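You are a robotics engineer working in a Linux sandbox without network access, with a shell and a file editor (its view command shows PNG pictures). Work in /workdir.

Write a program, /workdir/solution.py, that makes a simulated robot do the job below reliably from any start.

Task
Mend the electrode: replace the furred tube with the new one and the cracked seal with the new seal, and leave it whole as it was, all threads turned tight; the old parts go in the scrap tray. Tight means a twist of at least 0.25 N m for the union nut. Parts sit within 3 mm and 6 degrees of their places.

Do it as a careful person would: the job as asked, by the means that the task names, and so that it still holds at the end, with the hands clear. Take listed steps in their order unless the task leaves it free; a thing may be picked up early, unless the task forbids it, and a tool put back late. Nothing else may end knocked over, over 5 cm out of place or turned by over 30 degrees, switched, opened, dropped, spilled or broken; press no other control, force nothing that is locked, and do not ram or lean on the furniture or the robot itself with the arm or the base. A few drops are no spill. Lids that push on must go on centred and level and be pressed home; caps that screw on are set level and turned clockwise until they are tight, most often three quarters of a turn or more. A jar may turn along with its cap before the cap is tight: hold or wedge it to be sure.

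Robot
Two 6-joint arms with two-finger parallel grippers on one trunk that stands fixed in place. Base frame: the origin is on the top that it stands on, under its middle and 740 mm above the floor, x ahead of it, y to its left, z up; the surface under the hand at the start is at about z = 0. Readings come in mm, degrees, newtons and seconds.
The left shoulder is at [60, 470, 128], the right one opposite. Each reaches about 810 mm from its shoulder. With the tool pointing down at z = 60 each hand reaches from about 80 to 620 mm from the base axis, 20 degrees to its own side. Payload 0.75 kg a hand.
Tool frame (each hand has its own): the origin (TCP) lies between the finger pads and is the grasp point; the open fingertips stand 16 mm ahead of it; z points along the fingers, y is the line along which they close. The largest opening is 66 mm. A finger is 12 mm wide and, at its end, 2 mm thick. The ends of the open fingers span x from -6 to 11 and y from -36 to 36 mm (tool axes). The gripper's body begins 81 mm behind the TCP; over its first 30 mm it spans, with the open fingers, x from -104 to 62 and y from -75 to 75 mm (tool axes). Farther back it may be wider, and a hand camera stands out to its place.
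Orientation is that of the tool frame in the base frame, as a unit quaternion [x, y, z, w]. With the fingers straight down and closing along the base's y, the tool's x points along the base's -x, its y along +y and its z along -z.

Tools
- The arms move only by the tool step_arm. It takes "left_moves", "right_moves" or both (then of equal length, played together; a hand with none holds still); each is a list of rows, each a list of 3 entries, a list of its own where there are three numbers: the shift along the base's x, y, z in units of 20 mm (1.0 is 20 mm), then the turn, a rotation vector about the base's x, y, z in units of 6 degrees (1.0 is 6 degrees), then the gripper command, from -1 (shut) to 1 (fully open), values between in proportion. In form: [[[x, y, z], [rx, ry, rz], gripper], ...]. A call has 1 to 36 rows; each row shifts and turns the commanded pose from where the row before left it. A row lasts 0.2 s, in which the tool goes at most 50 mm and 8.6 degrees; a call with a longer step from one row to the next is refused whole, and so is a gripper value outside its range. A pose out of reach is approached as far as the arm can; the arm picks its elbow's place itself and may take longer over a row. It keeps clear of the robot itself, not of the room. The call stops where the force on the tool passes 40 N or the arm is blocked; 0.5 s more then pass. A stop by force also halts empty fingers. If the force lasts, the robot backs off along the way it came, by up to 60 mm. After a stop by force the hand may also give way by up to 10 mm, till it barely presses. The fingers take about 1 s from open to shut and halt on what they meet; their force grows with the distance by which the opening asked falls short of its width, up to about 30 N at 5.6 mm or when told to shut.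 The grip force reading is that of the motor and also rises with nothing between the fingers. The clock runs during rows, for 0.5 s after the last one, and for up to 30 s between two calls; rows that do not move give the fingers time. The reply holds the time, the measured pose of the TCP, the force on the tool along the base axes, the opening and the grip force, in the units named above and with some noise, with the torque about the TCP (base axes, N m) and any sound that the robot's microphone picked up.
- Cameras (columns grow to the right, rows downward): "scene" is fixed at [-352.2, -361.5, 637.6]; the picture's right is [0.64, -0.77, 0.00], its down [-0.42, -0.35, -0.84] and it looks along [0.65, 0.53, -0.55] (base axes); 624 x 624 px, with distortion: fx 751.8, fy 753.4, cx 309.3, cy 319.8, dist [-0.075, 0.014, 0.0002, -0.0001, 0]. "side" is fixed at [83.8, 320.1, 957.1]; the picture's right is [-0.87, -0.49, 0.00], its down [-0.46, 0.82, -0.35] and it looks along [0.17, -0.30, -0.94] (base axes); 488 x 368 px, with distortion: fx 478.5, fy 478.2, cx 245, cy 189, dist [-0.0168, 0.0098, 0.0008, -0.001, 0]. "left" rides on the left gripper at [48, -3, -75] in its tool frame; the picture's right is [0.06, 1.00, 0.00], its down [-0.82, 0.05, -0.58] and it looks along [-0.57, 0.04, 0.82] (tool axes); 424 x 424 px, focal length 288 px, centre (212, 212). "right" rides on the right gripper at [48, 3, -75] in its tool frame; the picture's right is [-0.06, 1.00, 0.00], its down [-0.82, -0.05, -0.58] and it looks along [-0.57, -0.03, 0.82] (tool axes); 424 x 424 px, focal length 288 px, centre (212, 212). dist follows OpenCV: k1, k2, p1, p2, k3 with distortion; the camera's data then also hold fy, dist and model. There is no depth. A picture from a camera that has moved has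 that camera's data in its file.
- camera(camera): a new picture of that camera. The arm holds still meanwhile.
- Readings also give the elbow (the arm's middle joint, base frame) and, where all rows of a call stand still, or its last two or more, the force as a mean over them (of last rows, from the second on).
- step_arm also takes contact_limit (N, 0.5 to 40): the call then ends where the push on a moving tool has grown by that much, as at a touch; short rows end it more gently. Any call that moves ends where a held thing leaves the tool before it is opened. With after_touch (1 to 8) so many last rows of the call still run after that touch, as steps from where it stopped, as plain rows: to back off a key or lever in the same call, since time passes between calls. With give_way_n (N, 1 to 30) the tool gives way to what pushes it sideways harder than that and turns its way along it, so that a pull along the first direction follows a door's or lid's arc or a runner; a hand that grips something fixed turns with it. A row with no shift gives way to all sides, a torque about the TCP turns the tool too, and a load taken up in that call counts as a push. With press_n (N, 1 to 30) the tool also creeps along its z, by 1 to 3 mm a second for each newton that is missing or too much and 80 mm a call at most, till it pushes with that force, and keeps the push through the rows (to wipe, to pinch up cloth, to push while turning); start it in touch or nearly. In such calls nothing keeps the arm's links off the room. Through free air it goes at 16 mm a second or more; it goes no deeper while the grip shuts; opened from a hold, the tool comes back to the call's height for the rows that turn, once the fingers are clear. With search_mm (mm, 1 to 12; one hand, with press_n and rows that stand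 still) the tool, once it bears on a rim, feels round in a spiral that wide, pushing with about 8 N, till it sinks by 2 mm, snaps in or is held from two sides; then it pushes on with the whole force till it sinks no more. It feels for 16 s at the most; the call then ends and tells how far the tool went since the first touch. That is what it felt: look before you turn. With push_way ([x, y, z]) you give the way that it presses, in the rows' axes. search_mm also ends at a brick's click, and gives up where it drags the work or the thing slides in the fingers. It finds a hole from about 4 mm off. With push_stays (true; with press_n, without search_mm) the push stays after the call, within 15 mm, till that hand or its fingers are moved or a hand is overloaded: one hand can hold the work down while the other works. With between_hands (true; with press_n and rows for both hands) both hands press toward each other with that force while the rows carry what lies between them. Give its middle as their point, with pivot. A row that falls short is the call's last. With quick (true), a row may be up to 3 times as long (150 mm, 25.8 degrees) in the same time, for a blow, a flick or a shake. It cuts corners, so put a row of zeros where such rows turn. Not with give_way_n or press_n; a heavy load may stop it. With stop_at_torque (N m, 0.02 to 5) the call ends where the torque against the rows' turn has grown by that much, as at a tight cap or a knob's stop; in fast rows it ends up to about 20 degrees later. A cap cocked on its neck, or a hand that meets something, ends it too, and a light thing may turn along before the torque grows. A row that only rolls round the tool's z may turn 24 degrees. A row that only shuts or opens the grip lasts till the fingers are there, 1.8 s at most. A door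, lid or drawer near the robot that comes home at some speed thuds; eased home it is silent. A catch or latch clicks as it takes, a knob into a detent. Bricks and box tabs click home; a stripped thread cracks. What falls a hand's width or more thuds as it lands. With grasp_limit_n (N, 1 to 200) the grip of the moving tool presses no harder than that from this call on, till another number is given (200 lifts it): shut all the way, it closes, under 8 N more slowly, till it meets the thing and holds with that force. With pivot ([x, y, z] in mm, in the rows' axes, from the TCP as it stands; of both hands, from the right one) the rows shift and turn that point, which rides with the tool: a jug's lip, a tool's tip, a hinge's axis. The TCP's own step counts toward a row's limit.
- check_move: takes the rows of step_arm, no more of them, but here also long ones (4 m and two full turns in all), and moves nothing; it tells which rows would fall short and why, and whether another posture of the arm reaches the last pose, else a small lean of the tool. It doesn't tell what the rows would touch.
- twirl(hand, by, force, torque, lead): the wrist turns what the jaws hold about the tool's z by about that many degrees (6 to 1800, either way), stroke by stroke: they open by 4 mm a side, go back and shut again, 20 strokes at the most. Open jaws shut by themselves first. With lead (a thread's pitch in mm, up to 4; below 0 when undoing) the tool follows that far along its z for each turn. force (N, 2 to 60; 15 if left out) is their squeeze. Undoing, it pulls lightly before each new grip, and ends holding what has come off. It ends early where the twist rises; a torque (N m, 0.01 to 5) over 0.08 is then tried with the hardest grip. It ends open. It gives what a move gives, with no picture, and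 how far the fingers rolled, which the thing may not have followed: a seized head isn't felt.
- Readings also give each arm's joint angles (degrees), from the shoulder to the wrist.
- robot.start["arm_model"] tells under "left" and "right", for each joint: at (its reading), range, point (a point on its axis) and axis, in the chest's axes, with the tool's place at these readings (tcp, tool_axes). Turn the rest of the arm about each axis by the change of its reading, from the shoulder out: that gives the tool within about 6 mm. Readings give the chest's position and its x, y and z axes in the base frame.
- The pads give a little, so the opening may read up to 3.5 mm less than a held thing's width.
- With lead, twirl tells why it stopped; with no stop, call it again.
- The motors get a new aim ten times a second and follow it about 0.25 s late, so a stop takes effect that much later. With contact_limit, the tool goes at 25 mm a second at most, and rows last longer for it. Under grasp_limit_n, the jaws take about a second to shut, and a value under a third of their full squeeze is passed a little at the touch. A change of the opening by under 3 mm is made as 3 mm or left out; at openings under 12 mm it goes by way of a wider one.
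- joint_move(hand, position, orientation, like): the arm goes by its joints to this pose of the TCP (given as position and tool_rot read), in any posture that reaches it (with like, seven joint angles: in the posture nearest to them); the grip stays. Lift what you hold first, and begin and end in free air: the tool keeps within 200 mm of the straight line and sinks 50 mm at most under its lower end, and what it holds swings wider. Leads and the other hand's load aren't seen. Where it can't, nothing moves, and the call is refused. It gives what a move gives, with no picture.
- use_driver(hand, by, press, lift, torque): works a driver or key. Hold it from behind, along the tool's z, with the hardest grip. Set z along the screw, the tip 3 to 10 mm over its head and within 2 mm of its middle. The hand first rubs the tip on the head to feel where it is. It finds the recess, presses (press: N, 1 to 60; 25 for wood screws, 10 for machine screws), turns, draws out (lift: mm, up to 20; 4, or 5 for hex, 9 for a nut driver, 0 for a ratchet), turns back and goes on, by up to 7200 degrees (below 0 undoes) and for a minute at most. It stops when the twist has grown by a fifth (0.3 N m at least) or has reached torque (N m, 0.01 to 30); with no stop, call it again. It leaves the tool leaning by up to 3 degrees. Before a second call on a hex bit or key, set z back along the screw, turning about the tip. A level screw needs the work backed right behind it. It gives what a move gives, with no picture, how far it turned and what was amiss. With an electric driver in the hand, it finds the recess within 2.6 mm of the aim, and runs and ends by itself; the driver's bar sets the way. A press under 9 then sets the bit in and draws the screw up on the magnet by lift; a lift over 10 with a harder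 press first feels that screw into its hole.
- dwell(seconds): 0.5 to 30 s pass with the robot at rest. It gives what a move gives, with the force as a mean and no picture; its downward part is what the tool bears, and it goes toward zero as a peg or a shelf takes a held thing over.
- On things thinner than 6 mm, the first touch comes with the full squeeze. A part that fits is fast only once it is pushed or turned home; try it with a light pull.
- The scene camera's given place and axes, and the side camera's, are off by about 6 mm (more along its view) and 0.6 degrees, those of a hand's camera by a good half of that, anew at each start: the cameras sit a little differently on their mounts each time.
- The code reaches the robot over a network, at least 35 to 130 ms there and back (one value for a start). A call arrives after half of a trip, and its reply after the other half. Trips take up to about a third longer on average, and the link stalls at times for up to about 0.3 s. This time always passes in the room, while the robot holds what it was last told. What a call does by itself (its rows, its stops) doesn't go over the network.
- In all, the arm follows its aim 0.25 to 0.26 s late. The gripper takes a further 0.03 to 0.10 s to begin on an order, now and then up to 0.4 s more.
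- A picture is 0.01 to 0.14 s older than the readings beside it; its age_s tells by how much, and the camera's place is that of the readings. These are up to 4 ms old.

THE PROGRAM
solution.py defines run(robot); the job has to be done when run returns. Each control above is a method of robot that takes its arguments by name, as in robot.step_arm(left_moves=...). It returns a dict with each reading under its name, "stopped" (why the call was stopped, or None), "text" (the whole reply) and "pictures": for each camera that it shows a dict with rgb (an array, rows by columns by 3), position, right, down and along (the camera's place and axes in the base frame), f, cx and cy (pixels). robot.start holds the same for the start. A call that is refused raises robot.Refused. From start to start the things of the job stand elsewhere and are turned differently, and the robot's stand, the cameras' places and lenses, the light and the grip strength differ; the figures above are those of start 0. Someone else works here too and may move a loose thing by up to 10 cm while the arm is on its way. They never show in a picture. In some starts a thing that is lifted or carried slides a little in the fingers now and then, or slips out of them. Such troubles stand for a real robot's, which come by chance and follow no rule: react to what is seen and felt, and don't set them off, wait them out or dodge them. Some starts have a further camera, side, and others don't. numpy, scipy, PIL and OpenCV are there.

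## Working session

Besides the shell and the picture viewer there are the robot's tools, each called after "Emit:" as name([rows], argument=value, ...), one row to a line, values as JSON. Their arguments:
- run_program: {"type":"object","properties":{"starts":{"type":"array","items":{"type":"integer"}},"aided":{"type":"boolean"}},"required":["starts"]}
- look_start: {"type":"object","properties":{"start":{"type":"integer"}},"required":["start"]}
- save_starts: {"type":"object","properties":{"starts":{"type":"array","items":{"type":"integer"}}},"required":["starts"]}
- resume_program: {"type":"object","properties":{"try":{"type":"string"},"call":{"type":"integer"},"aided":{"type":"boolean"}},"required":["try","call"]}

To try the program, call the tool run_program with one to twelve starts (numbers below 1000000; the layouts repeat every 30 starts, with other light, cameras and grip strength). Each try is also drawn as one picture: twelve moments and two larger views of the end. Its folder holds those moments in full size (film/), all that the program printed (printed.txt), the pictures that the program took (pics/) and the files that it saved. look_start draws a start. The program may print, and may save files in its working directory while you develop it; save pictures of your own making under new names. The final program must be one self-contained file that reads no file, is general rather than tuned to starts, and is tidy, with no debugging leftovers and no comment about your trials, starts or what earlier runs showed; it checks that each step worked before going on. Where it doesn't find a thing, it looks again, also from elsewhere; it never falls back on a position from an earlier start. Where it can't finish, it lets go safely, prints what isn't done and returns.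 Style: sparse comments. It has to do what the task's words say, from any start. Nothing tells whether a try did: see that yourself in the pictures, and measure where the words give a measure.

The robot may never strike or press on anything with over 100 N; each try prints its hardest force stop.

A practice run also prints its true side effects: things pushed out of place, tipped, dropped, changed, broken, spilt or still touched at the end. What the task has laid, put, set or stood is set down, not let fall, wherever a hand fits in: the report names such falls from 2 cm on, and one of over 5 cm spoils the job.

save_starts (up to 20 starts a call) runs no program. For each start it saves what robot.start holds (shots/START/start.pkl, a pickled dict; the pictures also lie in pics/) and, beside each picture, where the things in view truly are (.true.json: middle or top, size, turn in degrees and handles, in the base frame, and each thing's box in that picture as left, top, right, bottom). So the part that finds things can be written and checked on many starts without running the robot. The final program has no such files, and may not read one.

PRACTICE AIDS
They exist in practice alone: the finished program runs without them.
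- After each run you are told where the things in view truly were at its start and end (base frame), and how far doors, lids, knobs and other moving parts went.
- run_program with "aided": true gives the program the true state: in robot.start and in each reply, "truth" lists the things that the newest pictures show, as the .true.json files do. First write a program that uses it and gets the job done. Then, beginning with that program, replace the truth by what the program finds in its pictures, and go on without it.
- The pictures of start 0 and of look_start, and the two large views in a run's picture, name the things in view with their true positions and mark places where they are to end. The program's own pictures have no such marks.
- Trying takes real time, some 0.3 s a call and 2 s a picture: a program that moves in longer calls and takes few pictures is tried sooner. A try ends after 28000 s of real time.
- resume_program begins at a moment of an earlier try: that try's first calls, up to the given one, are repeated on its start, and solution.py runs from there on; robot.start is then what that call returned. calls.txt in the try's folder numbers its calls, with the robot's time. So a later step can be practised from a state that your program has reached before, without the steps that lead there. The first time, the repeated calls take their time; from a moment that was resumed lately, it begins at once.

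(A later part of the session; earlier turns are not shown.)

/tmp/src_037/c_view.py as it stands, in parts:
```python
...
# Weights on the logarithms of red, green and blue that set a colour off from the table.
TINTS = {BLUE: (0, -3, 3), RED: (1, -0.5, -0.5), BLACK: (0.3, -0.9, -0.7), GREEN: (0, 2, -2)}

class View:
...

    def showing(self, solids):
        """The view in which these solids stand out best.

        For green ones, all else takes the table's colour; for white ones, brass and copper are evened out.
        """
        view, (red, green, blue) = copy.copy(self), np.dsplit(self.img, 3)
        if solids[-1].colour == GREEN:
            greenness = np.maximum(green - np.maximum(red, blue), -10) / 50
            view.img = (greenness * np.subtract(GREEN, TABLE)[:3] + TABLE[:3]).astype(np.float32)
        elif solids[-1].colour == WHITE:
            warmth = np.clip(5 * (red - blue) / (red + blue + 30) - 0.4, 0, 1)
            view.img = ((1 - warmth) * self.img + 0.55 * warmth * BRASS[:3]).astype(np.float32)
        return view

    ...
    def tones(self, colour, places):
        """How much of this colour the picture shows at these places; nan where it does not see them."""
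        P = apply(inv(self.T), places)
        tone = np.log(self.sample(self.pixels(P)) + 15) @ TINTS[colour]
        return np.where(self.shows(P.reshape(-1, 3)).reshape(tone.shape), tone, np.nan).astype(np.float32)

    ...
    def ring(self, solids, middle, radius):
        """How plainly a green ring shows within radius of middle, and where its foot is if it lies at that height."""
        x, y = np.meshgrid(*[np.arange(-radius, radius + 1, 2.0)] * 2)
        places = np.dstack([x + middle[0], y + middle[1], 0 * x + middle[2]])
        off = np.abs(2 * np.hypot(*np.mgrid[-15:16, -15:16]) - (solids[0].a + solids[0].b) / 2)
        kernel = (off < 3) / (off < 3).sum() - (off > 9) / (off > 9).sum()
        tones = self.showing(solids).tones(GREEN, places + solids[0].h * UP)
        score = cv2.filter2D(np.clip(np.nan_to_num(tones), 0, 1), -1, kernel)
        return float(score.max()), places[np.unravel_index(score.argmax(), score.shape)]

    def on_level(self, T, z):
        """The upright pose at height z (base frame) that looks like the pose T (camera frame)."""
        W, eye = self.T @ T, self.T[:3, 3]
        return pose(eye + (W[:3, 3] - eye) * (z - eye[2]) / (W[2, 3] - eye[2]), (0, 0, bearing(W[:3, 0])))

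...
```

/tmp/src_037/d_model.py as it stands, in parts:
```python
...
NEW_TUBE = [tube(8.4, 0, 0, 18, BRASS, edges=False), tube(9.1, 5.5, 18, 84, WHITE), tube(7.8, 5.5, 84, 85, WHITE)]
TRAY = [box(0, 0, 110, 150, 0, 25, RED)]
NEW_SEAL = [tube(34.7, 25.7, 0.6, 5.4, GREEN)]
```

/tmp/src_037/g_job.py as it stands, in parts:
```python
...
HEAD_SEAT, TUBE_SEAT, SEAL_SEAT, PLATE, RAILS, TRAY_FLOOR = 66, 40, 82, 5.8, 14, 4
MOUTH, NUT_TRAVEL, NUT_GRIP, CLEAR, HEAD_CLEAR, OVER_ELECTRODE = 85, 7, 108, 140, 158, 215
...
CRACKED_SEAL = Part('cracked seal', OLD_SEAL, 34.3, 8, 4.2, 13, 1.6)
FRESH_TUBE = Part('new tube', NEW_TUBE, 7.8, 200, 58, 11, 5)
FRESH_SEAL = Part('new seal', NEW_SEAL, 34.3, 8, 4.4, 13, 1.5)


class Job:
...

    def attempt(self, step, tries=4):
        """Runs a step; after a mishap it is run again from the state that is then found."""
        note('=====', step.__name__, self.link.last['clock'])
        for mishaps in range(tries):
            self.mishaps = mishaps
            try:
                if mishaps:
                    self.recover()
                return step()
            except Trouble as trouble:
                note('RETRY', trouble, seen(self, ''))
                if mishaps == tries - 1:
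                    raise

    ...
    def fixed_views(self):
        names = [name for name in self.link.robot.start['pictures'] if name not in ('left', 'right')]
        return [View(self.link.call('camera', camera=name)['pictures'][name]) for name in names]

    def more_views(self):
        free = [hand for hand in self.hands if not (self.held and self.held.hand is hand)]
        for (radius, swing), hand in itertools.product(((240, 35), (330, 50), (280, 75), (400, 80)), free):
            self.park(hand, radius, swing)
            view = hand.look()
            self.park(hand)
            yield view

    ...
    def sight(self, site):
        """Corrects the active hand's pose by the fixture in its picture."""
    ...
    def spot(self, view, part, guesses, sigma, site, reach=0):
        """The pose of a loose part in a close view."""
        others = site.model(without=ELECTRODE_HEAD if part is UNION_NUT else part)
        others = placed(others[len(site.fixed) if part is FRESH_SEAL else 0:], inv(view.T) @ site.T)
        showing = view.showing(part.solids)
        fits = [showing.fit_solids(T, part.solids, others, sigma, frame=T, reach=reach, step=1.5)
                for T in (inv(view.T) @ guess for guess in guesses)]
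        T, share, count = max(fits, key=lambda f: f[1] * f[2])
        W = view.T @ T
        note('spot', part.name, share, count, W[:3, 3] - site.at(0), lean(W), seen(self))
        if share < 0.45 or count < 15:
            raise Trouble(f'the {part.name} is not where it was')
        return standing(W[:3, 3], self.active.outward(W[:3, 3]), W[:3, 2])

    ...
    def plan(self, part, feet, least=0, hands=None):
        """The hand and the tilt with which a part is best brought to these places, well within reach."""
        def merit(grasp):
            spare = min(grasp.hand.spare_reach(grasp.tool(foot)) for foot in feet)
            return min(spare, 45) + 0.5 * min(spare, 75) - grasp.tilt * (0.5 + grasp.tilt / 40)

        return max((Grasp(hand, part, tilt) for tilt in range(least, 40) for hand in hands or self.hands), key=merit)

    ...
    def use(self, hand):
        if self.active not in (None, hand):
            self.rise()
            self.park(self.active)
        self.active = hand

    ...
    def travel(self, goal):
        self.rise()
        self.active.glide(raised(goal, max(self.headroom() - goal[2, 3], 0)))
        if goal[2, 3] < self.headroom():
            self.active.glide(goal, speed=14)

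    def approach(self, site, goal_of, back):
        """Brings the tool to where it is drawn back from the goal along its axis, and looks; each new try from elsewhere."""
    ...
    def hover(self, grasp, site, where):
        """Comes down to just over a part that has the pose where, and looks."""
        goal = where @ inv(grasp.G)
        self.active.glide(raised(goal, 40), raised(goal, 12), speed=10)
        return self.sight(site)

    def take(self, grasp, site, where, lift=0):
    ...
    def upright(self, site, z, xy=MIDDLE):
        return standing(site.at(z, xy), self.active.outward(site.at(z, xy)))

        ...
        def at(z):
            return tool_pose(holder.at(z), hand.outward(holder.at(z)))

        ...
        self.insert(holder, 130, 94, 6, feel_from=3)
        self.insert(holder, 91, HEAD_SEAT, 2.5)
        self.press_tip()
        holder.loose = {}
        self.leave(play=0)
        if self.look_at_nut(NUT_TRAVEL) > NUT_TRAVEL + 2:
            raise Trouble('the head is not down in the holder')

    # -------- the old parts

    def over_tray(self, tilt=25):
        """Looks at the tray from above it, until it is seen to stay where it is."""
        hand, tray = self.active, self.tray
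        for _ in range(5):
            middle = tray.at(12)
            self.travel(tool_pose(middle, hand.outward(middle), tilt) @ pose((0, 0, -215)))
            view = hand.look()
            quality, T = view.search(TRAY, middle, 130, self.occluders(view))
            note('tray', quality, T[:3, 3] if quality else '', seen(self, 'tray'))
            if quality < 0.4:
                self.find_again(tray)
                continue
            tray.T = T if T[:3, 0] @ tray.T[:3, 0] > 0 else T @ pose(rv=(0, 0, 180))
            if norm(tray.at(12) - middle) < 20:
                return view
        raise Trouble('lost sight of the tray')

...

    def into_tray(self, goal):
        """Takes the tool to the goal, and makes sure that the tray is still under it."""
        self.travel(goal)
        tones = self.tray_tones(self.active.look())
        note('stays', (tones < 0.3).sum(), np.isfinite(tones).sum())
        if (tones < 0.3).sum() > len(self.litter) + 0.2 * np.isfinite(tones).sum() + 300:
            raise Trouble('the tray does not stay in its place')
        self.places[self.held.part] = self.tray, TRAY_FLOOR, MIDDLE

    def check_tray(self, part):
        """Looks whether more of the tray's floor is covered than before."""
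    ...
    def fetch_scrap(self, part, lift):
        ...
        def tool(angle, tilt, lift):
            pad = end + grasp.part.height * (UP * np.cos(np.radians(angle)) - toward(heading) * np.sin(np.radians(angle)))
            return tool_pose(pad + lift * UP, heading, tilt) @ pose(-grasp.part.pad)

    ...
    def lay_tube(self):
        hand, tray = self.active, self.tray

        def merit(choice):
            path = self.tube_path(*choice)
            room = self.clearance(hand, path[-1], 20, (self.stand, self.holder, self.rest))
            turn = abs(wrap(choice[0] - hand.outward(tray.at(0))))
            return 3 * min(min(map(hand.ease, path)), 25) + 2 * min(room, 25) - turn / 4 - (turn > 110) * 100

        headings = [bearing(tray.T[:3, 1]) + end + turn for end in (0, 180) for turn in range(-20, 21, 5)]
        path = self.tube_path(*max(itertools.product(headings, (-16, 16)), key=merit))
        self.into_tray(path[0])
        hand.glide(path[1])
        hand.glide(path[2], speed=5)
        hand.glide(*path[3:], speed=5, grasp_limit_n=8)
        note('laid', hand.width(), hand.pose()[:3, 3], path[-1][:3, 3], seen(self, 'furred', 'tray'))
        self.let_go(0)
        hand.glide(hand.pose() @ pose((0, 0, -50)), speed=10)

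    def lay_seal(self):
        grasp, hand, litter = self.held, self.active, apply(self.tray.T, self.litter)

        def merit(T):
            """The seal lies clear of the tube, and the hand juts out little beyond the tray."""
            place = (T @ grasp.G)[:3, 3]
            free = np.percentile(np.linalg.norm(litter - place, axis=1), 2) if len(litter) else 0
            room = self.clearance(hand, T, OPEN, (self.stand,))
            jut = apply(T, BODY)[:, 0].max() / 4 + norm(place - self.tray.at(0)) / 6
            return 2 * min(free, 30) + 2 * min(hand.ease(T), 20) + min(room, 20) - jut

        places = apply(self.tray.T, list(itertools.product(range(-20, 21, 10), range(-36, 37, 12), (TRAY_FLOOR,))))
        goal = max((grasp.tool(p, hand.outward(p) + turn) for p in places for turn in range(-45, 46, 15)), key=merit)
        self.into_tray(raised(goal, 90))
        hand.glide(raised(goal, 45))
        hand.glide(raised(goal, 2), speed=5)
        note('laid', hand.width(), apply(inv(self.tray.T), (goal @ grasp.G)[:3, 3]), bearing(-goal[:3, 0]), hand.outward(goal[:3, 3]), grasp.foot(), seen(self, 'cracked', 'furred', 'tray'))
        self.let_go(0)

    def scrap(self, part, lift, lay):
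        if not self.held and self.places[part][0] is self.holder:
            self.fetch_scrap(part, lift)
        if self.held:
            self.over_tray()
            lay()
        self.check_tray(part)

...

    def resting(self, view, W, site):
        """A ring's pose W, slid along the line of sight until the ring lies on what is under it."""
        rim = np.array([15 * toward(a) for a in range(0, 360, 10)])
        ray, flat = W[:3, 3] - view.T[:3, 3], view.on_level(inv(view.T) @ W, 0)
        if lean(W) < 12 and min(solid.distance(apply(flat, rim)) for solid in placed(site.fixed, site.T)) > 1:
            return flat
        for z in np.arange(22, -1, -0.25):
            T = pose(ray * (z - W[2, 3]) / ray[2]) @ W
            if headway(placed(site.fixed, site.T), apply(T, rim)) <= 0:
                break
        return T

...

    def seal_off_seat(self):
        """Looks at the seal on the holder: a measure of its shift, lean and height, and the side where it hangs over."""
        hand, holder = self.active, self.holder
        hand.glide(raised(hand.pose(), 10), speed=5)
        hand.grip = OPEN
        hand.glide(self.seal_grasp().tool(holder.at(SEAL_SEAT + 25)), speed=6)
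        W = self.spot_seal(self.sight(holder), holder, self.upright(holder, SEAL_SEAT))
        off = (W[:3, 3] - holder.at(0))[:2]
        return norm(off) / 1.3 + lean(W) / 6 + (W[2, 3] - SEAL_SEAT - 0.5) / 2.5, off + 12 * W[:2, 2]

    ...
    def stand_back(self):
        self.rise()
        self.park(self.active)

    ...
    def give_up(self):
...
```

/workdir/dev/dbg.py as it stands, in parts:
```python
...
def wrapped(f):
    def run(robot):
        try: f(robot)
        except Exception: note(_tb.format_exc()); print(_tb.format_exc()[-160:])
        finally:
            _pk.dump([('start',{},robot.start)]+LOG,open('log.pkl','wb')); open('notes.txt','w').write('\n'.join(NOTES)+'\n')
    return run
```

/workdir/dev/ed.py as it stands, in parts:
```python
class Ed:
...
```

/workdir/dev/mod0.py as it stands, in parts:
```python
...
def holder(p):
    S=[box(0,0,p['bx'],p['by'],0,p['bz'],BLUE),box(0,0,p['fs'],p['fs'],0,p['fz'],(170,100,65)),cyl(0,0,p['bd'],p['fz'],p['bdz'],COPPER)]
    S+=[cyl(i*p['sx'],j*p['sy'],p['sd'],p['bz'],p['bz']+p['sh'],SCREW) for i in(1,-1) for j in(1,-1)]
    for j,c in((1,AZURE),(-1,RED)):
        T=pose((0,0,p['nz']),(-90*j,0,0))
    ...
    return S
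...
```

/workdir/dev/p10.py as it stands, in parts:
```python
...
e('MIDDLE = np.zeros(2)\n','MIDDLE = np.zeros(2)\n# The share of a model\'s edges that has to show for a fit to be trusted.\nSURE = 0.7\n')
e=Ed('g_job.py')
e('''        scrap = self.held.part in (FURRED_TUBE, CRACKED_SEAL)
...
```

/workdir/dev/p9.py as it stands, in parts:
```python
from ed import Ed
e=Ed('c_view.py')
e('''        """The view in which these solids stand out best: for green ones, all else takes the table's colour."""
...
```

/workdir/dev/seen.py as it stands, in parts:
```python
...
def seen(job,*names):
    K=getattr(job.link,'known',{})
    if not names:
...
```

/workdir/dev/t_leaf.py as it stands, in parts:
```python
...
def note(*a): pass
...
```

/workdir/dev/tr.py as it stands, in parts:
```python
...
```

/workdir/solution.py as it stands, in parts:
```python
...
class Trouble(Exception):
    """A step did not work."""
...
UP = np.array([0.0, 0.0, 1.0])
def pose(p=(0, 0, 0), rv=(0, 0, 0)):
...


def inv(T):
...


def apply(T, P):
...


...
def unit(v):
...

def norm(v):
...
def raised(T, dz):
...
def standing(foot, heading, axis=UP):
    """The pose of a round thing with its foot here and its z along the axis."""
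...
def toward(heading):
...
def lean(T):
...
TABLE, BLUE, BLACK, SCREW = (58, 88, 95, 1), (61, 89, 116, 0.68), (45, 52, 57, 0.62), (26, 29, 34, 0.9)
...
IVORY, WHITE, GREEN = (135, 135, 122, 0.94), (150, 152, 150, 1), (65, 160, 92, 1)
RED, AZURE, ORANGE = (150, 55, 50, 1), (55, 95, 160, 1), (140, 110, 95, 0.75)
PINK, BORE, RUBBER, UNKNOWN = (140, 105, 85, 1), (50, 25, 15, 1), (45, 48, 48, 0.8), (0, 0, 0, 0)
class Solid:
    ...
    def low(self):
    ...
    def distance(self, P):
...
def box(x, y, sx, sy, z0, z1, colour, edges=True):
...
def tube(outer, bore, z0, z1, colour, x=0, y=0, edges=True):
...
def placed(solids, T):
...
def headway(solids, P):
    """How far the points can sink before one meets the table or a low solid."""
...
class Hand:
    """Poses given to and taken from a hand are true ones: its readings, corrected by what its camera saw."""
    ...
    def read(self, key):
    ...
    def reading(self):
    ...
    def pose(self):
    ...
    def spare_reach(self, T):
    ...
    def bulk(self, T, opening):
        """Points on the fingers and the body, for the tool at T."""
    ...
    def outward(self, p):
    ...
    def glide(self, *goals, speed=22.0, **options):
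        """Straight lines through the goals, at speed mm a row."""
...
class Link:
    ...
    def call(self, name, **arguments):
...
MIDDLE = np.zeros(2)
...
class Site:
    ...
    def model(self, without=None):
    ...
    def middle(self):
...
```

```bash
cd /workdir; grep -v '^ ' runs/042_start114/notes.txt | cut -c1-220 | sed -n '/park_head/,/184 RETRY/p'; cd dev; python tr.py 042_start114 right 158 174 cracked | cut -c1-330
```

```text
56 ===== park_head 98.0
60 sight holder g 0.82 117.03 [0.59, -1.3, 2.77, 0.77, 2.41, -1.09]  tube[140, -162, 49] t0 seal[140, -212, 17] t0 nut[160, 0, 98] t0
63 sight holder g 0.83 104.9 [0.3, -1.28, 3.52, 0.78, 2.46, -1.11]  tube[140, -162, 49] t0 seal[140, -212, 17] t0 nut[160, 0, 98] t0
63 spot union nut 0.61 87.09 [-0.1, -0.08, 72.62] 0.04 tube[140, -162, 49] t0 seal[140, -212, 17] t0 nut[160, 0, 98] t0
63 nut 6.62 nut[160, 0, 98] t0
65 sight holder g 0.84 111.52 [0.3, -1.45, 3.01, 0.78, 2.4, -1.11]  tube[140, -162, 49] t0 seal[140, -212, 17] t0 nut[160, 0, 98] t0
70 took head 19.6 11.6 [0.2, 0.63, -0.38, -0.44, -0.14, 0.31] tube[140, -162, 49] t0 seal[140, -212, 17] t0 nut[160, 0, 98] t0
74 held 30 0.83 [-1.73, 0.23, 1.16, 0.06, -0.77, -0.0]
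78 held 1 0.92 [-0.16, 0.12, -0.5, -0.18, -0.23, 0.0]
78 sight rest g 0.81 95.0 [-1.83, -2.95, -0.04, -0.12, 2.91, -0.84] [-6.23, 6.51, 58.22] shank[244, 238, 104] t1
80 held 1 0.93 [0.12, -0.05, 0.06, 0.05, 0.13, -0.0]
80 sight rest g 0.83 80.81 [-1.53, -2.81, -0.29, -0.12, 2.91, -0.79] [-0.47, 1.45, 31.99] shank[250, 233, 79] t1
84 held 1 0.93 [-0.01, 0.03, -0.01, -0.03, -0.02, 0.0]
84 sight rest g 0.85 80.0 [-1.4, -3.08, -0.57, -0.11, 2.9, -0.76] [-0.24, -0.14, 31.41] shank[250, 232, 79] t0
85 lower [0.13, 1.85, 27.21] 0.43 [2.9, -2.7, -0.9] shank[250, 234, 74] t1
86 lower [-0.85, 0.37, 20.32] 0.76 [1.3, 0.8, 1.2] shank[249, 232, 68] t1
87 lower [-0.41, 0.11, 14.61] 0.2 [0.0, -1.9, -0.1] shank[250, 232, 62] t1
88 lower [0.59, -0.08, 7.51] 0.52 [0.4, 0.6, 1.2] shank[251, 231, 55] t1
89 lower [1.7, -2.37, 5.8] 0.31 [2.1, -3.8, 10.5] shank[251, 231, 53] t2
94 sight rest 2 0.83 154.87 [-0.94, -1.62, 4.47, 0.46, 3.32, -0.31]  tube[140, -162, 49] t0 seal[140, -212, 17] t0 nut[251, 232, 31] t0
94 spot head 0.94 113.65 [-0.38, 1.33, 9.89] 0.82 tube[140, -162, 49] t0 seal[140, -212, 17] t0 nut[251, 232, 31] t0
94 RETRY the head does not stand in its rest tube[140, -162, 49] t0 seal[140, -212, 17] t0 shank[251, 232, 53] t0 guard[251, 232, 62] t0 nut[251, 232, 31] t0 tip[251, 232, 102] t0 tray[152, -301, 13] t0 leaflet[494, 56, 
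99 sight rest 2 0.73 142.83 [-2.04, -3.38, 1.41, 0.36, 2.97, -0.0]  tube[140, -162, 49] t0 seal[140, -212, 17] t0 nut[251, 232, 31] t0
99 spot head 0.96 120.87 [-0.39, -0.2, 7.6] 0.46 tube[140, -162, 49] t0 seal[140, -212, 17] t0 nut[251, 232, 31] t0
101 sight rest 2 0.73 112.8 [-0.3, -4.27, 1.98, 0.96, 3.51, -0.58]  tube[140, -162, 49] t0 seal[140, -212, 17] t0 nut[251, 232, 31] t0
104 took head 19.6 11.7 [0.06, 0.48, -0.26, -0.13, 0.12, 0.34] tube[140, -162, 49] t0 seal[140, -212, 17] t0 nut[251, 232, 31] t1
108 held 1 0.93 [0.14, 0.56, -0.7, -0.21, 0.99, 0.01]
111 held 1 0.92 [-0.05, 0.2, -0.16, -0.24, -0.07, 0.01]
111 sight rest g 0.8 97.0 [-0.39, -5.28, 1.83, 0.95, 3.49, -0.62] [-6.39, 9.62, 69.06] shank[243, 243, 113] t1
113 held 1 0.94 [0.03, 0.01, -0.05, -0.01, 0.04, 0.0]
113 sight rest g 0.84 84.82 [-0.18, -4.96, 1.49, 0.97, 3.5, -0.63] [-1.84, 2.62, 30.47] shank[248, 235, 75] t1
115 held 1 0.94 [0.0, -0.03, 0.0, 0.03, 0.0, -0.0]
115 sight rest g 0.87 91.0 [-0.39, -4.94, 1.38, 0.99, 3.51, -0.6] [-0.69, 0.49, 30.64] shank[249, 233, 76] t1
116 lower [-1.88, 0.88, 23.84] 0.2 [-2.1, 1.9, -2.1] shank[248, 234, 69] t1
117 lower [0.54, -0.16, 17.84] 0.53 [-0.8, 0.6, 1.4] shank[251, 232, 63] t1
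118 lower [-0.51, 0.4, 13.14] 0.36 [0.6, -3.9, -0.8] shank[249, 233, 58] t1
119 lower [-0.19, 0.57, 7.94] 0.52 [0.0, 0.6, 4.3] shank[250, 233, 53] t1
120 lower [2.88, -4.15, 8.26] 0.73 [1.6, -0.8, 13.8] shank[251, 232, 53] t2
121 lower [0.82, -0.8, 8.16] 0.73 [7.8, -9.5, 1.3] shank[250, 233, 53] t1
126 sight rest 2 0.87 173.9 [-0.3, -2.19, 0.48, -0.07, 2.74, -0.79]  tube[140, -162, 49] t0 seal[140, -212, 17] t0 nut[250, 232, 31] t0
126 spot head 0.94 118.62 [0.22, 0.08, 7.07] 0.6 tube[140, -162, 49] t0 seal[140, -212, 17] t0 nut[250, 232, 31] t0
126 ===== scrap_tube 178.9
130 first holder 0.77 314.27 [10.45, -0.75, 0.0]
132 sight holder 2 0.84 301.1 [-7.73, -4.28, 0.81, 1.71, 0.77, -0.46]  tube[140, -162, 49] t0 seal[140, -212, 17] t0 nut[250, 232, 31] t0
134 sight holder 2 0.76 256.31 [-8.24, -4.52, 0.7, 1.67, 0.8, -0.5]  tube[140, -162, 49] t0 seal[140, -212, 17] t0 nut[250, 232, 31] t0
138 took furred tube 7.8 19.4 [-0.18, -0.85, -1.41, 0.2, -0.01, -0.17] tube[140, -162, 49] t0 seal[140, -212, 17] t0 nut[250, 232, 31] t0
144 tray 0.7 [144.17, -309.74, 0.0] tray[152, -301, 13] t0
147 stays 0 4151
150 laid 7.8 [126.36, -286.52, 29.4] [126.13, -289.97, 27.78] tray[156, -301, 13] t0 tube[146, -281, 14] t82
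157 tray 0.72 [147.19, -310.14, 0.0] tray[156, -301, 13] t0
157 litter 883 0 1.1200000047683716 0.07 tray[156, -301, 13] t0 tube[146, -280, 9] t90 seal[159, 0, 85] t0
157 ===== scrap_seal 229.5
160 sight holder 2 0.83 319.41 [-7.85, -4.73, 1.13, 1.77, 0.79, -0.5]  tube[140, -162, 49] t0 seal[140, -212, 17] t0 nut[250, 232, 31] t0
162 sight holder 2 0.76 274.16 [-8.28, -4.26, 0.87, 1.6, 0.76, -0.71]  tube[140, -162, 49] t0 seal[140, -212, 17] t0 nut[250, 232, 31] t0
166 took cracked seal 33.8 5.8 [-0.44, -0.39, -0.98, 0.27, 0.02, -0.03] tube[140, -162, 49] t0 seal[140, -212, 17] t0 nut[250, 232, 31] t0
170 tray 0.77 [146.14, -308.53, 0.0] tray[156, -301, 13] t0
171 STOP step_arm stopped in row 6 (right hand): the held thing left the tool; the commanded pose is now the measured one
171 MOVED furred tube [146.0, -280.0, 9.0] -> [150.0, -262.0, 9.0] 90 hands [255.9, 335.6, 322.5] [161.1, -334.4, 171.0]
171 MOVED cracked seal [109.0, -380.0, 199.0] -> [138.0, -300.0, 7.0] 180 hands [255.9, 335.6, 322.5] [161.1, -334.4, 171.0]
171 HEARD ['heard: thud']
171 RETRY stopped in row 6 (right hand): the held thing left the tool; the commanded pose is now the measured one tube[140, -162, 49] t0 seal[140, -212, 17] t0 shank[250, 232, 53] t0 guard[250, 232, 62] t0 nut[250, 232, 
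178 sight holder 2 0.89 167.18 [-6.66, -3.25, 0.82, 1.73, 1.25, -0.52]  tube[140, -162, 49] t0 seal[140, -212, 17] t0 nut[250, 232, 31] t0
180 sight holder 2 0.84 122.47 [-7.43, -3.76, 0.42, 1.41, 1.17, -0.62]  tube[140, -162, 49] t0 seal[140, -212, 17] t0 nut[250, 232, 31] t0
184 took cracked seal 24.3 9.4 [-0.85, -1.2, -0.51, -0.2, 0.25, 0.05] tube[140, -162, 49] t0 seal[140, -212, 17] t0 nut[250, 232, 31] t0
184 RETRY the cracked seal is not in the fingers tube[140, -162, 49] t0 seal[140, -212, 17] t0 shank[250, 232, 53] t0 guard[250, 232, 62] t0 nut[250, 232, 31] t0 tip[250, 232, 102] t0 tray[156, -301, 13] t0 leaflet[494, 
158 18 [162.4  -1.6 153.8] q [78.  26.2 67.2 -0.9 88.4 -1.2] e [ 0.15  0.27 -1.4  -0.11  0.3   0.16] F [ -3.7 -15.7  -5.4] 65.9 0.0 [(' seal', [159.0, 0.0, 85.0], 0)]  
159 1 [164.6   0.2 153.5] q [77.9 26.5 66.7 -1.2 88.3 -1.1] e [-0.09 -0.76 -0.24 -0.12 -0.49  0.35] F [ 0.1 -0.1  1.4] 65.9 0.0 [(' seal', [159.0, 0.0, 85.0], 0)]  
160 camera right
161 5 [165.    0.9 106.4] q [77.9 28.1 73.2 -1.1 80.3 -1. ] e [ 0.11 -0.31  0.13 -0.08 -0.04  0.39] F [1.3 3.6 5.1] 65.9 0.0 [(' seal', [159.0, 0.0, 85.0], 0)]  
162 camera right
163 3 [165.    1.1  99.6] q [77.8 28.1 74.5 -1.  78.7 -0.9] e [ 0.08 -1.58  0.67 -0.15 -0.61  0.  ] F [2.8 9.8 3. ] 50.0 0.0 [(' seal', [159.0, 0.0, 85.0], 0)]  
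164 1 [164.4  -1.   99. ] q [77.9 28.2 74.5 -1.1 79.2 -0.8] e [-0.05 -0.84  0.2   0.07 -0.09 -0.06] F [-1.7 -4.7  0.6] 50.0 0.0 [(' seal', [159.0, 0.0, 85.0], 0)]  
165 1 [164.3  -1.4  99. ] q [77.9 28.1 74.6 -1.1 79.1 -0.8] e [-0.   -0.72 -0.54  0.   -0.13 -0.  ] F [ -2.9 -13.   -2.4] 50.0 0.1 [(' seal', [159.0, 0.0, 85.0], 0)]  
166 3 [164.9  -0.6  99.3] q [77.9 28.1 74.5 -1.2 79.1 -1. ] e [-0.01 -0.76 -0.41  0.15 -0.04  0.12] F [ -2.9 -13.2  -0.7] 33.8 5.8 [(' seal', [160.0, 0.0, 85.0], 0)]  
167 3 [164.9   0.6 112. ] q [78.  28.1 72.2 -1.4 81.8 -0.7] e [-0.03 -2.45 -0.83  0.2   0.36 -0.28] F [ 0.8 -2.4 -7.4] 33.8 5.7 [(' seal', [160.0, 2.0, 98.0], 0)]  
168 4 [165.1   2.1 151.6] q [78.1 27.7 65.2 -1.5 89.5 -0.8] e [-0.06 -2.49 -0.82  0.13  0.32 -0.17] F [-0.9 -1.9 -7.5] 33.8 6.5 [(' seal', [160.0, 3.0, 138.0], 1)]  
169 18 [ 109.9 -384.7  209.8] q [ 69.2 -71.5 139.9  -4.7  86.7   5.7] e [-13.61  -0.96   0.42   6.14  -0.1  -12.3 ] F [0.4 4.2 5.9] 33.8 6.2 [(' seal', [110.0, -380.0, 198.0], 27)]  
170 camera right
171 7 [ 161.1 -334.4  171. ] q [ 52.5 -40.5 135.3   0.6  79.6 -37.4] e [0. 0. 0. 0. 0. 0.] F [-0.4  1.2  0.9] 6.5 0.1 [(' seal', [138.0, -300.0, 7.0], 180)] stopped in row 6 (right hand): the held thing left the tool; the commanded pose is now the measured one ['heard: thud', 'stopped in row 6 (right hand): the held thing left t
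172 2 [ 161.1 -334.5  171. ] q [ 52.5 -40.5 135.3   0.6  79.6 -37.5] e [ 0.02  0.02 -0.01 -0.   -0.01  0.02] F [1.  0.9 0.4] 0.0 4.7 [(' seal', [138.0, -300.0, 7.0], 180)]  
173 1 [ 161.1 -334.5  171.4] q [ 52.5 -40.6 135.3   0.6  79.6 -37.4] e [-0.02 -0.7  -0.38  0.02 -0.19 -0.02] F [ 1.5  1.2 -4.7] 0.0 5.0 [(' seal', [138.0, -300.0, 7.0], 180)]  
174 3 [ 161.2 -334.1  172.6] q [ 52.6 -40.8 135.2   0.5  79.5 -37.3] e [-0.14 -0.5  -0.27  0.08 -0.16 -0.16] F [ 0.4  0.3 -3.6] 16.0 0.1 [(' seal', [138.0, -300.0, 7.0], 180)]  
```

```bash
cd /workdir/dev; cat ed.py; cat e14.py; echo ------; cat e15.py; echo ------; cat lib.py | head -40
```

```text
class Ed:
    def __init__(s,p): s.p='/workdir/src/'+p; s.s=open(s.p).read()
    def __call__(s,a,b):
        assert s.s.count(a)==1,(s.s.count(a),a)
        s.s=s.s.replace(a,b); open(s.p,'w').write(s.s)
_fit=Job.fit_seal
def fit_seal(self):
    if not hasattr(self,'moved_it'):
        self.moved_it=True
        self.fetch_seal()
        grasp,hand=self.held,self.active
        rng=np.random.default_rng(int(abs(self.link.robot.start['left_position'][0])*10))
        solids=[s for site in self.sites for s in site.solids()]
        for _ in range(2000):
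            base=self.stand.at(0,ON_RAILS) if rng.random()<0.7 else self.stand.at(0,(0,70))
            place=base+rng.uniform(40,100)*toward(rng.uniform(0,360))
            T=grasp.tool(place)
            if min(s.distance(np.array([place])) for s in solids)>24 and min(s.distance(hand.bulk(T,50)) for s in solids)>6 and hand.ease(T)>20: break
        self.travel(grasp.tool(place+25*UP)); hand.glide(grasp.tool(place),speed=4); self.let_go(0)
        self.stand.put(FRESH_SEAL, RAILS, ON_RAILS, play=10)
        self.stand_back()
        note('DISPLACED',place,seen(self,'new seal'))
    _fit(self)
Job.fit_seal=fit_seal
run=wrapped(run)
------
_bring=Job.bring
def bring(self,site,seat,z,back):
    _bring(self,site,seat,z,back)
    k=int(abs(self.link.robot.start['left_position'][0])*10)%3
    if self.held.part is (ELECTRODE_HEAD,FRESH_TUBE,FRESH_SEAL)[k]: raise Trouble('test')
Job.bring=bring
run=wrapped(run)
------
import glob,pickle,sys,os
for _f in sorted(glob.glob('/workdir/src/*.py')): exec(compile(open(_f).read(),_f,'exec'))
exec(open('/workdir/dev/dbg.py').read())
View.fit_solids=_fs
def tile(ims, cols, out='/workdir/v/m.png'):
    h = max(i.shape[0] for i in ims); w = max(i.shape[1] for i in ims)
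    cols = min(cols, len(ims))
    W = np.zeros((h * ((len(ims) + cols - 1) // cols), w * cols, 3), np.uint8)
    for k, i in enumerate(ims): W[k // cols * h:k // cols * h + i.shape[0], k % cols * w:k % cols * w + i.shape[1]] = i
    cv2.imwrite(out, W)
def load(run): return pickle.load(open(glob.glob('/workdir/runs/%s*/log.pkl'%run)[0],'rb'))
def fmask(v):
    m=np.zeros((424,424),np.uint8)
    cv2.fillPoly(m,[np.array([(0,190),(135,130),(140,190),(65,424),(0,424)]),np.array([(424,175),(285,130),(280,195),(360,424),(424,424)])],1)
    v.blind=m>0
def scatter(x,y,c=None,title='',size=(480,400)):
    im=np.full((size[1],size[0],3),255,np.uint8)
    (x0,x1),(y0,y1)=np.percentile(x,[0.5,99.5]),np.percentile(y,[0.5,99.5])
    c=np.zeros(len(x)) if c is None else (c-c.min())/(np.ptp(c)+1e-9)
    col=cv2.applyColorMap((c*255).astype(np.uint8)[:,None],cv2.COLORMAP_JET)[:,0]
    px=lambda a,b:(int(30+(a-x0)/(x1-x0)*(size[0]-40)),int(size[1]-25-(b-y0)/(y1-y0)*(size[1]-50)))
    cv2.line(im,px(0,y0),px(0,y1),(0,0,0)); cv2.line(im,px(x0,0),px(x1,0),(0,0,0))
    for a,b,k in zip(x,y,col): cv2.circle(im,px(a,b),1,k.tolist(),-1)
    cv2.putText(im,'%s x %.2f..%.2f y %.2f..%.2f'%(title,x0,x1,y0,y1),(5,15),0,0.5,(0,0,0))
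    return im
```

```bash
cd /workdir/dev; python - <<'E'
from ed import Ed
e=Ed('c_view.py')
e('''        For green ones, all else takes the table's colour; for white ones, brass and copper are evened out.
        """
        view, (red, green, blue) = copy.copy(self), np.dsplit(self.img, 3)
        if solids[-1].colour == GREEN:
            greenness = np.maximum(green - np.maximum(red, blue), -10) / 50
            view.img = (greenness * np.subtract(GREEN, TABLE)[:3] + TABLE[:3]).astype(np.float32)
        elif solids[-1].colour == WHITE:
''','''        For the seals, all else takes the table's colour; for white ones, brass and copper are evened out.
        """
        view, (red, green, blue), colour = copy.copy(self), np.dsplit(self.img, 3), solids[-1].colour
        if colour in (GREEN, RUBBER):
            view.img = (self.likeness(colour) * np.subtract(colour, TABLE)[:3] + TABLE[:3]).astype(np.float32)
        elif colour == WHITE:
''')
e('''    def showing(self, solids):''','''    def likeness(self, colour):
        """How much each pixel looks like the green seal or the dark one, from about 0 to 1."""
        red, green, blue = np.dsplit(self.img, 3)
        if colour == GREEN:
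            return np.maximum(green - np.maximum(red, blue), -10) / 50
        value = np.maximum(red, np.maximum(green, blue))
        return np.clip(2 - 2 * value / np.percentile(value, 70), -0.5, 1.6)

    def showing(self, solids):''')
e('''        """How plainly a green ring shows within radius of middle, and where its foot is if it lies at that height."""
''','''        """How plainly a seal shows within radius of middle, and where its foot is if it lies at that height."""
''')
e('''        tones = self.showing(solids).tones(GREEN, places + solids[0].h * UP)
        score = cv2.filter2D(np.clip(np.nan_to_num(tones), 0, 1), -1, kernel)
''','''        tones = self.showing(solids).tones(solids[0].colour, places + solids[0].h * UP)
        thin = cv2.morphologyEx(np.nan_to_num(tones, nan=9), cv2.MORPH_TOPHAT, np.ones((9, 9)))
        score = cv2.filter2D(np.clip(thin * np.isfinite(tones), 0, 1), -1, kernel)
''')
e('''GREEN: (0, 2, -2)}''','''GREEN: (0, 2, -2), RUBBER: (0, 0, -2.5)}''')

e=Ed('d_model.py')
e('''TRAY = [box(0, 0, 110, 150, 0, 25, RED)]
NEW_SEAL = [tube(34.7, 25.7, 0.6, 5.4, GREEN)]
''','''NEW_SEAL = [tube(34.7, 25.7, 0.6, 5.4, GREEN)]
TRAY = [box(0, 0, 110, 150, 0, 25, RED)]
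TRAY_SHELL = [box(0, 0, 110, 150, 0, 4, RED)]
TRAY_SHELL += [box(53 * k, 0, 4, 150, 0, 25, RED) for k in (1, -1)] + [box(0, 73 * k, 110, 4, 0, 25, RED) for k in (1, -1)]
''')

e=Ed('g_job.py')
e('''others[len(site.fixed) if part is FRESH_SEAL else 0:]''','''others[len(site.fixed) if part in SEALS else 0:]''')
e('''34.3, 8, 4.4, 13, 1.5)
''','''34.3, 8, 4.4, 13, 1.5)
SEALS = CRACKED_SEAL, FRESH_SEAL
''')
s=e.s
a=s.index('    def resting(self'); b=s.index('    def seal_off_seat')
old=s[a:b]
e(old,'')
new='''    # -------- taking a seal from wherever it lies

    def surroundings(self, part):
        fixtures = [placed(site.model(without=part), site.T) for site in (self.holder, self.stand, self.rest)]
        return sum(fixtures, placed(TRAY_SHELL, self.tray.T))

    def resting(self, part, view, W):
        """A ring's pose W, slid along the line of sight until the ring lies on what is under it."""
        rim, solids = np.array([15 * toward(a) for a in range(0, 360, 10)]), self.surroundings(part)
        ray, flat = W[:3, 3] - view.T[:3, 3], view.on_level(inv(view.T) @ W, 0)
        if lean(W) < 12 and min(solid.distance(apply(flat, rim)) for solid in solids) > 1:
            return flat
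        for z in np.arange(22, -1, -0.25):
            T = pose(ray * (z - W[2, 3]) / ray[2]) @ W
            if headway(solids, apply(T, rim)) <= 0:
                break
        return T

    def spot_seal(self, part, view, site, guess):
        if guess[2, 3] > SEAL_SEAT - 1:
            return self.spot(view, part, [guess], (4, 4, 1.5, 8, 8, 0.01), site, 30)
        guess = pose(view.ring(part.solids, guess[:3, 3], 80)[1] - guess[:3, 3]) @ guess
        for sigma, reach in (((8, 8, 4, 8, 8, 0.01), 16), ((2, 2, 0.1, 8, 8, 0.01), 0)):
            guess = self.resting(part, view, self.spot(view, part, [guess], sigma, site, reach))
        note('rests', guess[:3, 3] - site.at(0), lean(guess), guess[:3, 3], seen(self, part.name))
        return guess

    def hunt_seal(self, part):
        """Looks for a seal all over the table, and notes where it lies from the nearest fixture."""
        self.stand_back()
        for view in itertools.chain(self.fixed_views(), self.more_views()):
            quality, place = view.ring(part.solids, self.holder.at(0), 400)
            note('hunt', quality, place, seen(self, part.name))
            if quality > 0.4:
                break
        else:
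            return
        site = min(self.sites, key=lambda site: norm(site.middle() - place))
        in_line = norm(np.cross(unit(place - view.T[:3, 3]), place - self.holder.at(SEAL_SEAT))) < 45
        if in_line and self.places[part][1] != SEAL_SEAT:
            self.places[part] = self.holder, SEAL_SEAT, MIDDLE
        else:
            self.places[part] = site, 0, apply(inv(site.T), place)[:2]
        for site in self.sites:
            site.loose.pop(part, None)

    def ring_grip(self, grasp, where):
        """The ring's pose, turned about its axis so that the fingers have room, and how much higher they must stay."""
        hand, foot, solids = grasp.hand, where[:3, 3], self.surroundings(grasp.part)
        tall = [solid for solid in solids if not solid.low()]

        def merit(choice):
            T = raised(grasp.tool(foot, hand.outward(foot) + choice[0], where[:3, 2]), choice[1])
            points = np.vstack([hand.bulk(T, grasp.part.width + more) for more in (0, 3, 6, 10, 16)])
            room = min(headway(solids, points) + 2, *(solid.distance(points) for solid in tall))
            return 10 * min(room, 3) + min(hand.spare_reach(T), 50) - abs(choice[0]) / 6 - 6 * choice[1]

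        turn, lift = max(itertools.product(range(-90, 91, 15), (0, 1, 2)), key=merit)
        note('heading', turn, lift, merit((turn, lift)), grasp.tilt)
        return standing(foot, hand.outward(foot) + turn, where[:3, 2]), lift

    def seal_grasp(self, part=FRESH_SEAL):
        site, z, xy = self.places[part]
        goal = self.holder.at(86) if part is FRESH_SEAL else self.tray.at(0) * 0.9 + self.holder.at(0) * 0.1
        return self.plan(part, [goal, site.at(z, xy)], 0, [self.active] if z == SEAL_SEAT else None)

    def fetch_seal(self, part):
        (site, z, xy), grasp = self.places[part], self.seal_grasp(part)
        self.use(grasp.hand)
        back = {SEAL_SEAT: 50, RAILS: 80}.get(z, CLEAR)
        view = self.approach(site, lambda: grasp.tool(site.at(z, xy - 25 * unit(xy))), back)
        try:
            where, lift = self.spot_seal(part, view, site, self.upright(site, z, xy)), 0
        except Trouble:
            self.hunt_seal(part)
            raise
        if z != SEAL_SEAT:
            where, lift = self.ring_grip(grasp, where)
        if back == CLEAR:
            grasp.hand.glide(raised(where @ inv(grasp.G), CLEAR))
        guesses = [raised(where, more) for more in (0, 4, 8, -4)]
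        close = self.spot(self.hover(grasp, site, where), part, guesses, (4, 4, 1.2, 2, 2, 0.01), site, 40)
        note('close', close[:3, 3] - where[:3, 3])
        self.take(grasp, site, pose(close[:3, 3] - where[:3, 3]) @ where, lift)
        grasp.hand.glide(raised(grasp.hand.pose(), 20), speed=6)

'''
e('    # -------- the old parts\n',new+'    # -------- the old parts\n')
e('self.spot_seal(self.sight(holder)','self.spot_seal(FRESH_SEAL, self.sight(holder)')
e('            self.fetch_seal()\n','            self.fetch_seal(FRESH_SEAL)\n')
e('''            raise Trouble('the tray does not stay in its place')
        self.places[self.held.part] = self.tray, TRAY_FLOOR, MIDDLE
''','''            raise Trouble('the tray does not stay in its place')
        self.active.glide(low)
        self.places[self.held.part] = self.tray, TRAY_FLOOR, MIDDLE
''')
e('''    def into_tray(self, goal):
        """Takes the tool to the goal, and makes sure that the tray is still under it."""
        self.travel(goal)
''','''    def into_tray(self, high, low):
        """Takes the tool from the high pose to the low one, once it has seen that the tray is still under it."""
        self.travel(high)
''')
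e('''        self.into_tray(path[0])
        hand.glide(path[1])
''','''        self.into_tray(*path[:2])
''')
e('''        self.into_tray(raised(goal, 90))
        hand.glide(raised(goal, 45))
''','''        self.into_tray(raised(goal, 90), raised(goal, 42))
''')
e('''            tray.T = T if T[:3, 0] @ tray.T[:3, 0] > 0 else T @ pose(rv=(0, 0, 180))
''','''            tray.T, tray.errors = T if T[:3, 0] @ tray.T[:3, 0] > 0 else T @ pose(rv=(0, 0, 180)), {}
''')
e('''    def scrap(self, part, lift, lay):
        if not self.held and self.places[part][0] is self.holder:
            self.fetch_scrap(part, lift)
''','''    def scrap(self, part, lift, lay):
        if not self.held and self.places[part][1] != TRAY_FLOOR:
            if part is CRACKED_SEAL and self.mishaps:
                self.fetch_seal(part)
            else:
                self.fetch_scrap(part, lift)
''')
e('def attempt(self, step, tries=4)','def attempt(self, step, tries=5)')
E
cat > e16.py <<'E'
# deliberate drop of the cracked seal at a random point of its carry; stops after scrap_seal
_play=Hand.play
STATE={'job':None,'left':None}
def play(self,rows,**o):
    job=STATE['job']
    if job.held and job.held.part is DROP and job.held.hand is self and STATE['left'] is not None and not o:
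        if STATE['left']<len(rows):
            k=STATE['left']; STATE['left']=None
            _play(self,rows[:k]+[[r[0],r[1],0.4] for r in rows[k:k+2]])
            self.link.call('step_arm',**{self.name+'_moves':[[[0,0,0],[0,0,0],-1]]*2})
            self.command,self.command_known=self.reading(),False
            note('DROPPED',self.pose()[:3,3],seen(job,DROP.name))
            raise Trouble('the held thing left the tool')
        STATE['left']-=len(rows)
    return _play(self,rows,**o)
Hand.play=play
DROP=CRACKED_SEAL
def run(robot):
    job=Job(robot); STATE['job']=job
    STATE['left']=int(np.random.default_rng(int(abs(robot.start['left_position'][0])*10)).integers(2,34))
    for step in (job.survey,job.undo_nut,job.park_head,job.scrap_tube,job.scrap_seal,job.stand_back):
        try: job.attempt(step)
        except Trouble as t:
            job.give_up(); print('Stopped',t); break
    print(job.unseen)
run=wrapped(run)
E
cd ..; ./mk.sh dev/e16.py; python -c "import ast;ast.parse(open('solution.py').read())"
```

```text
(no output)
```

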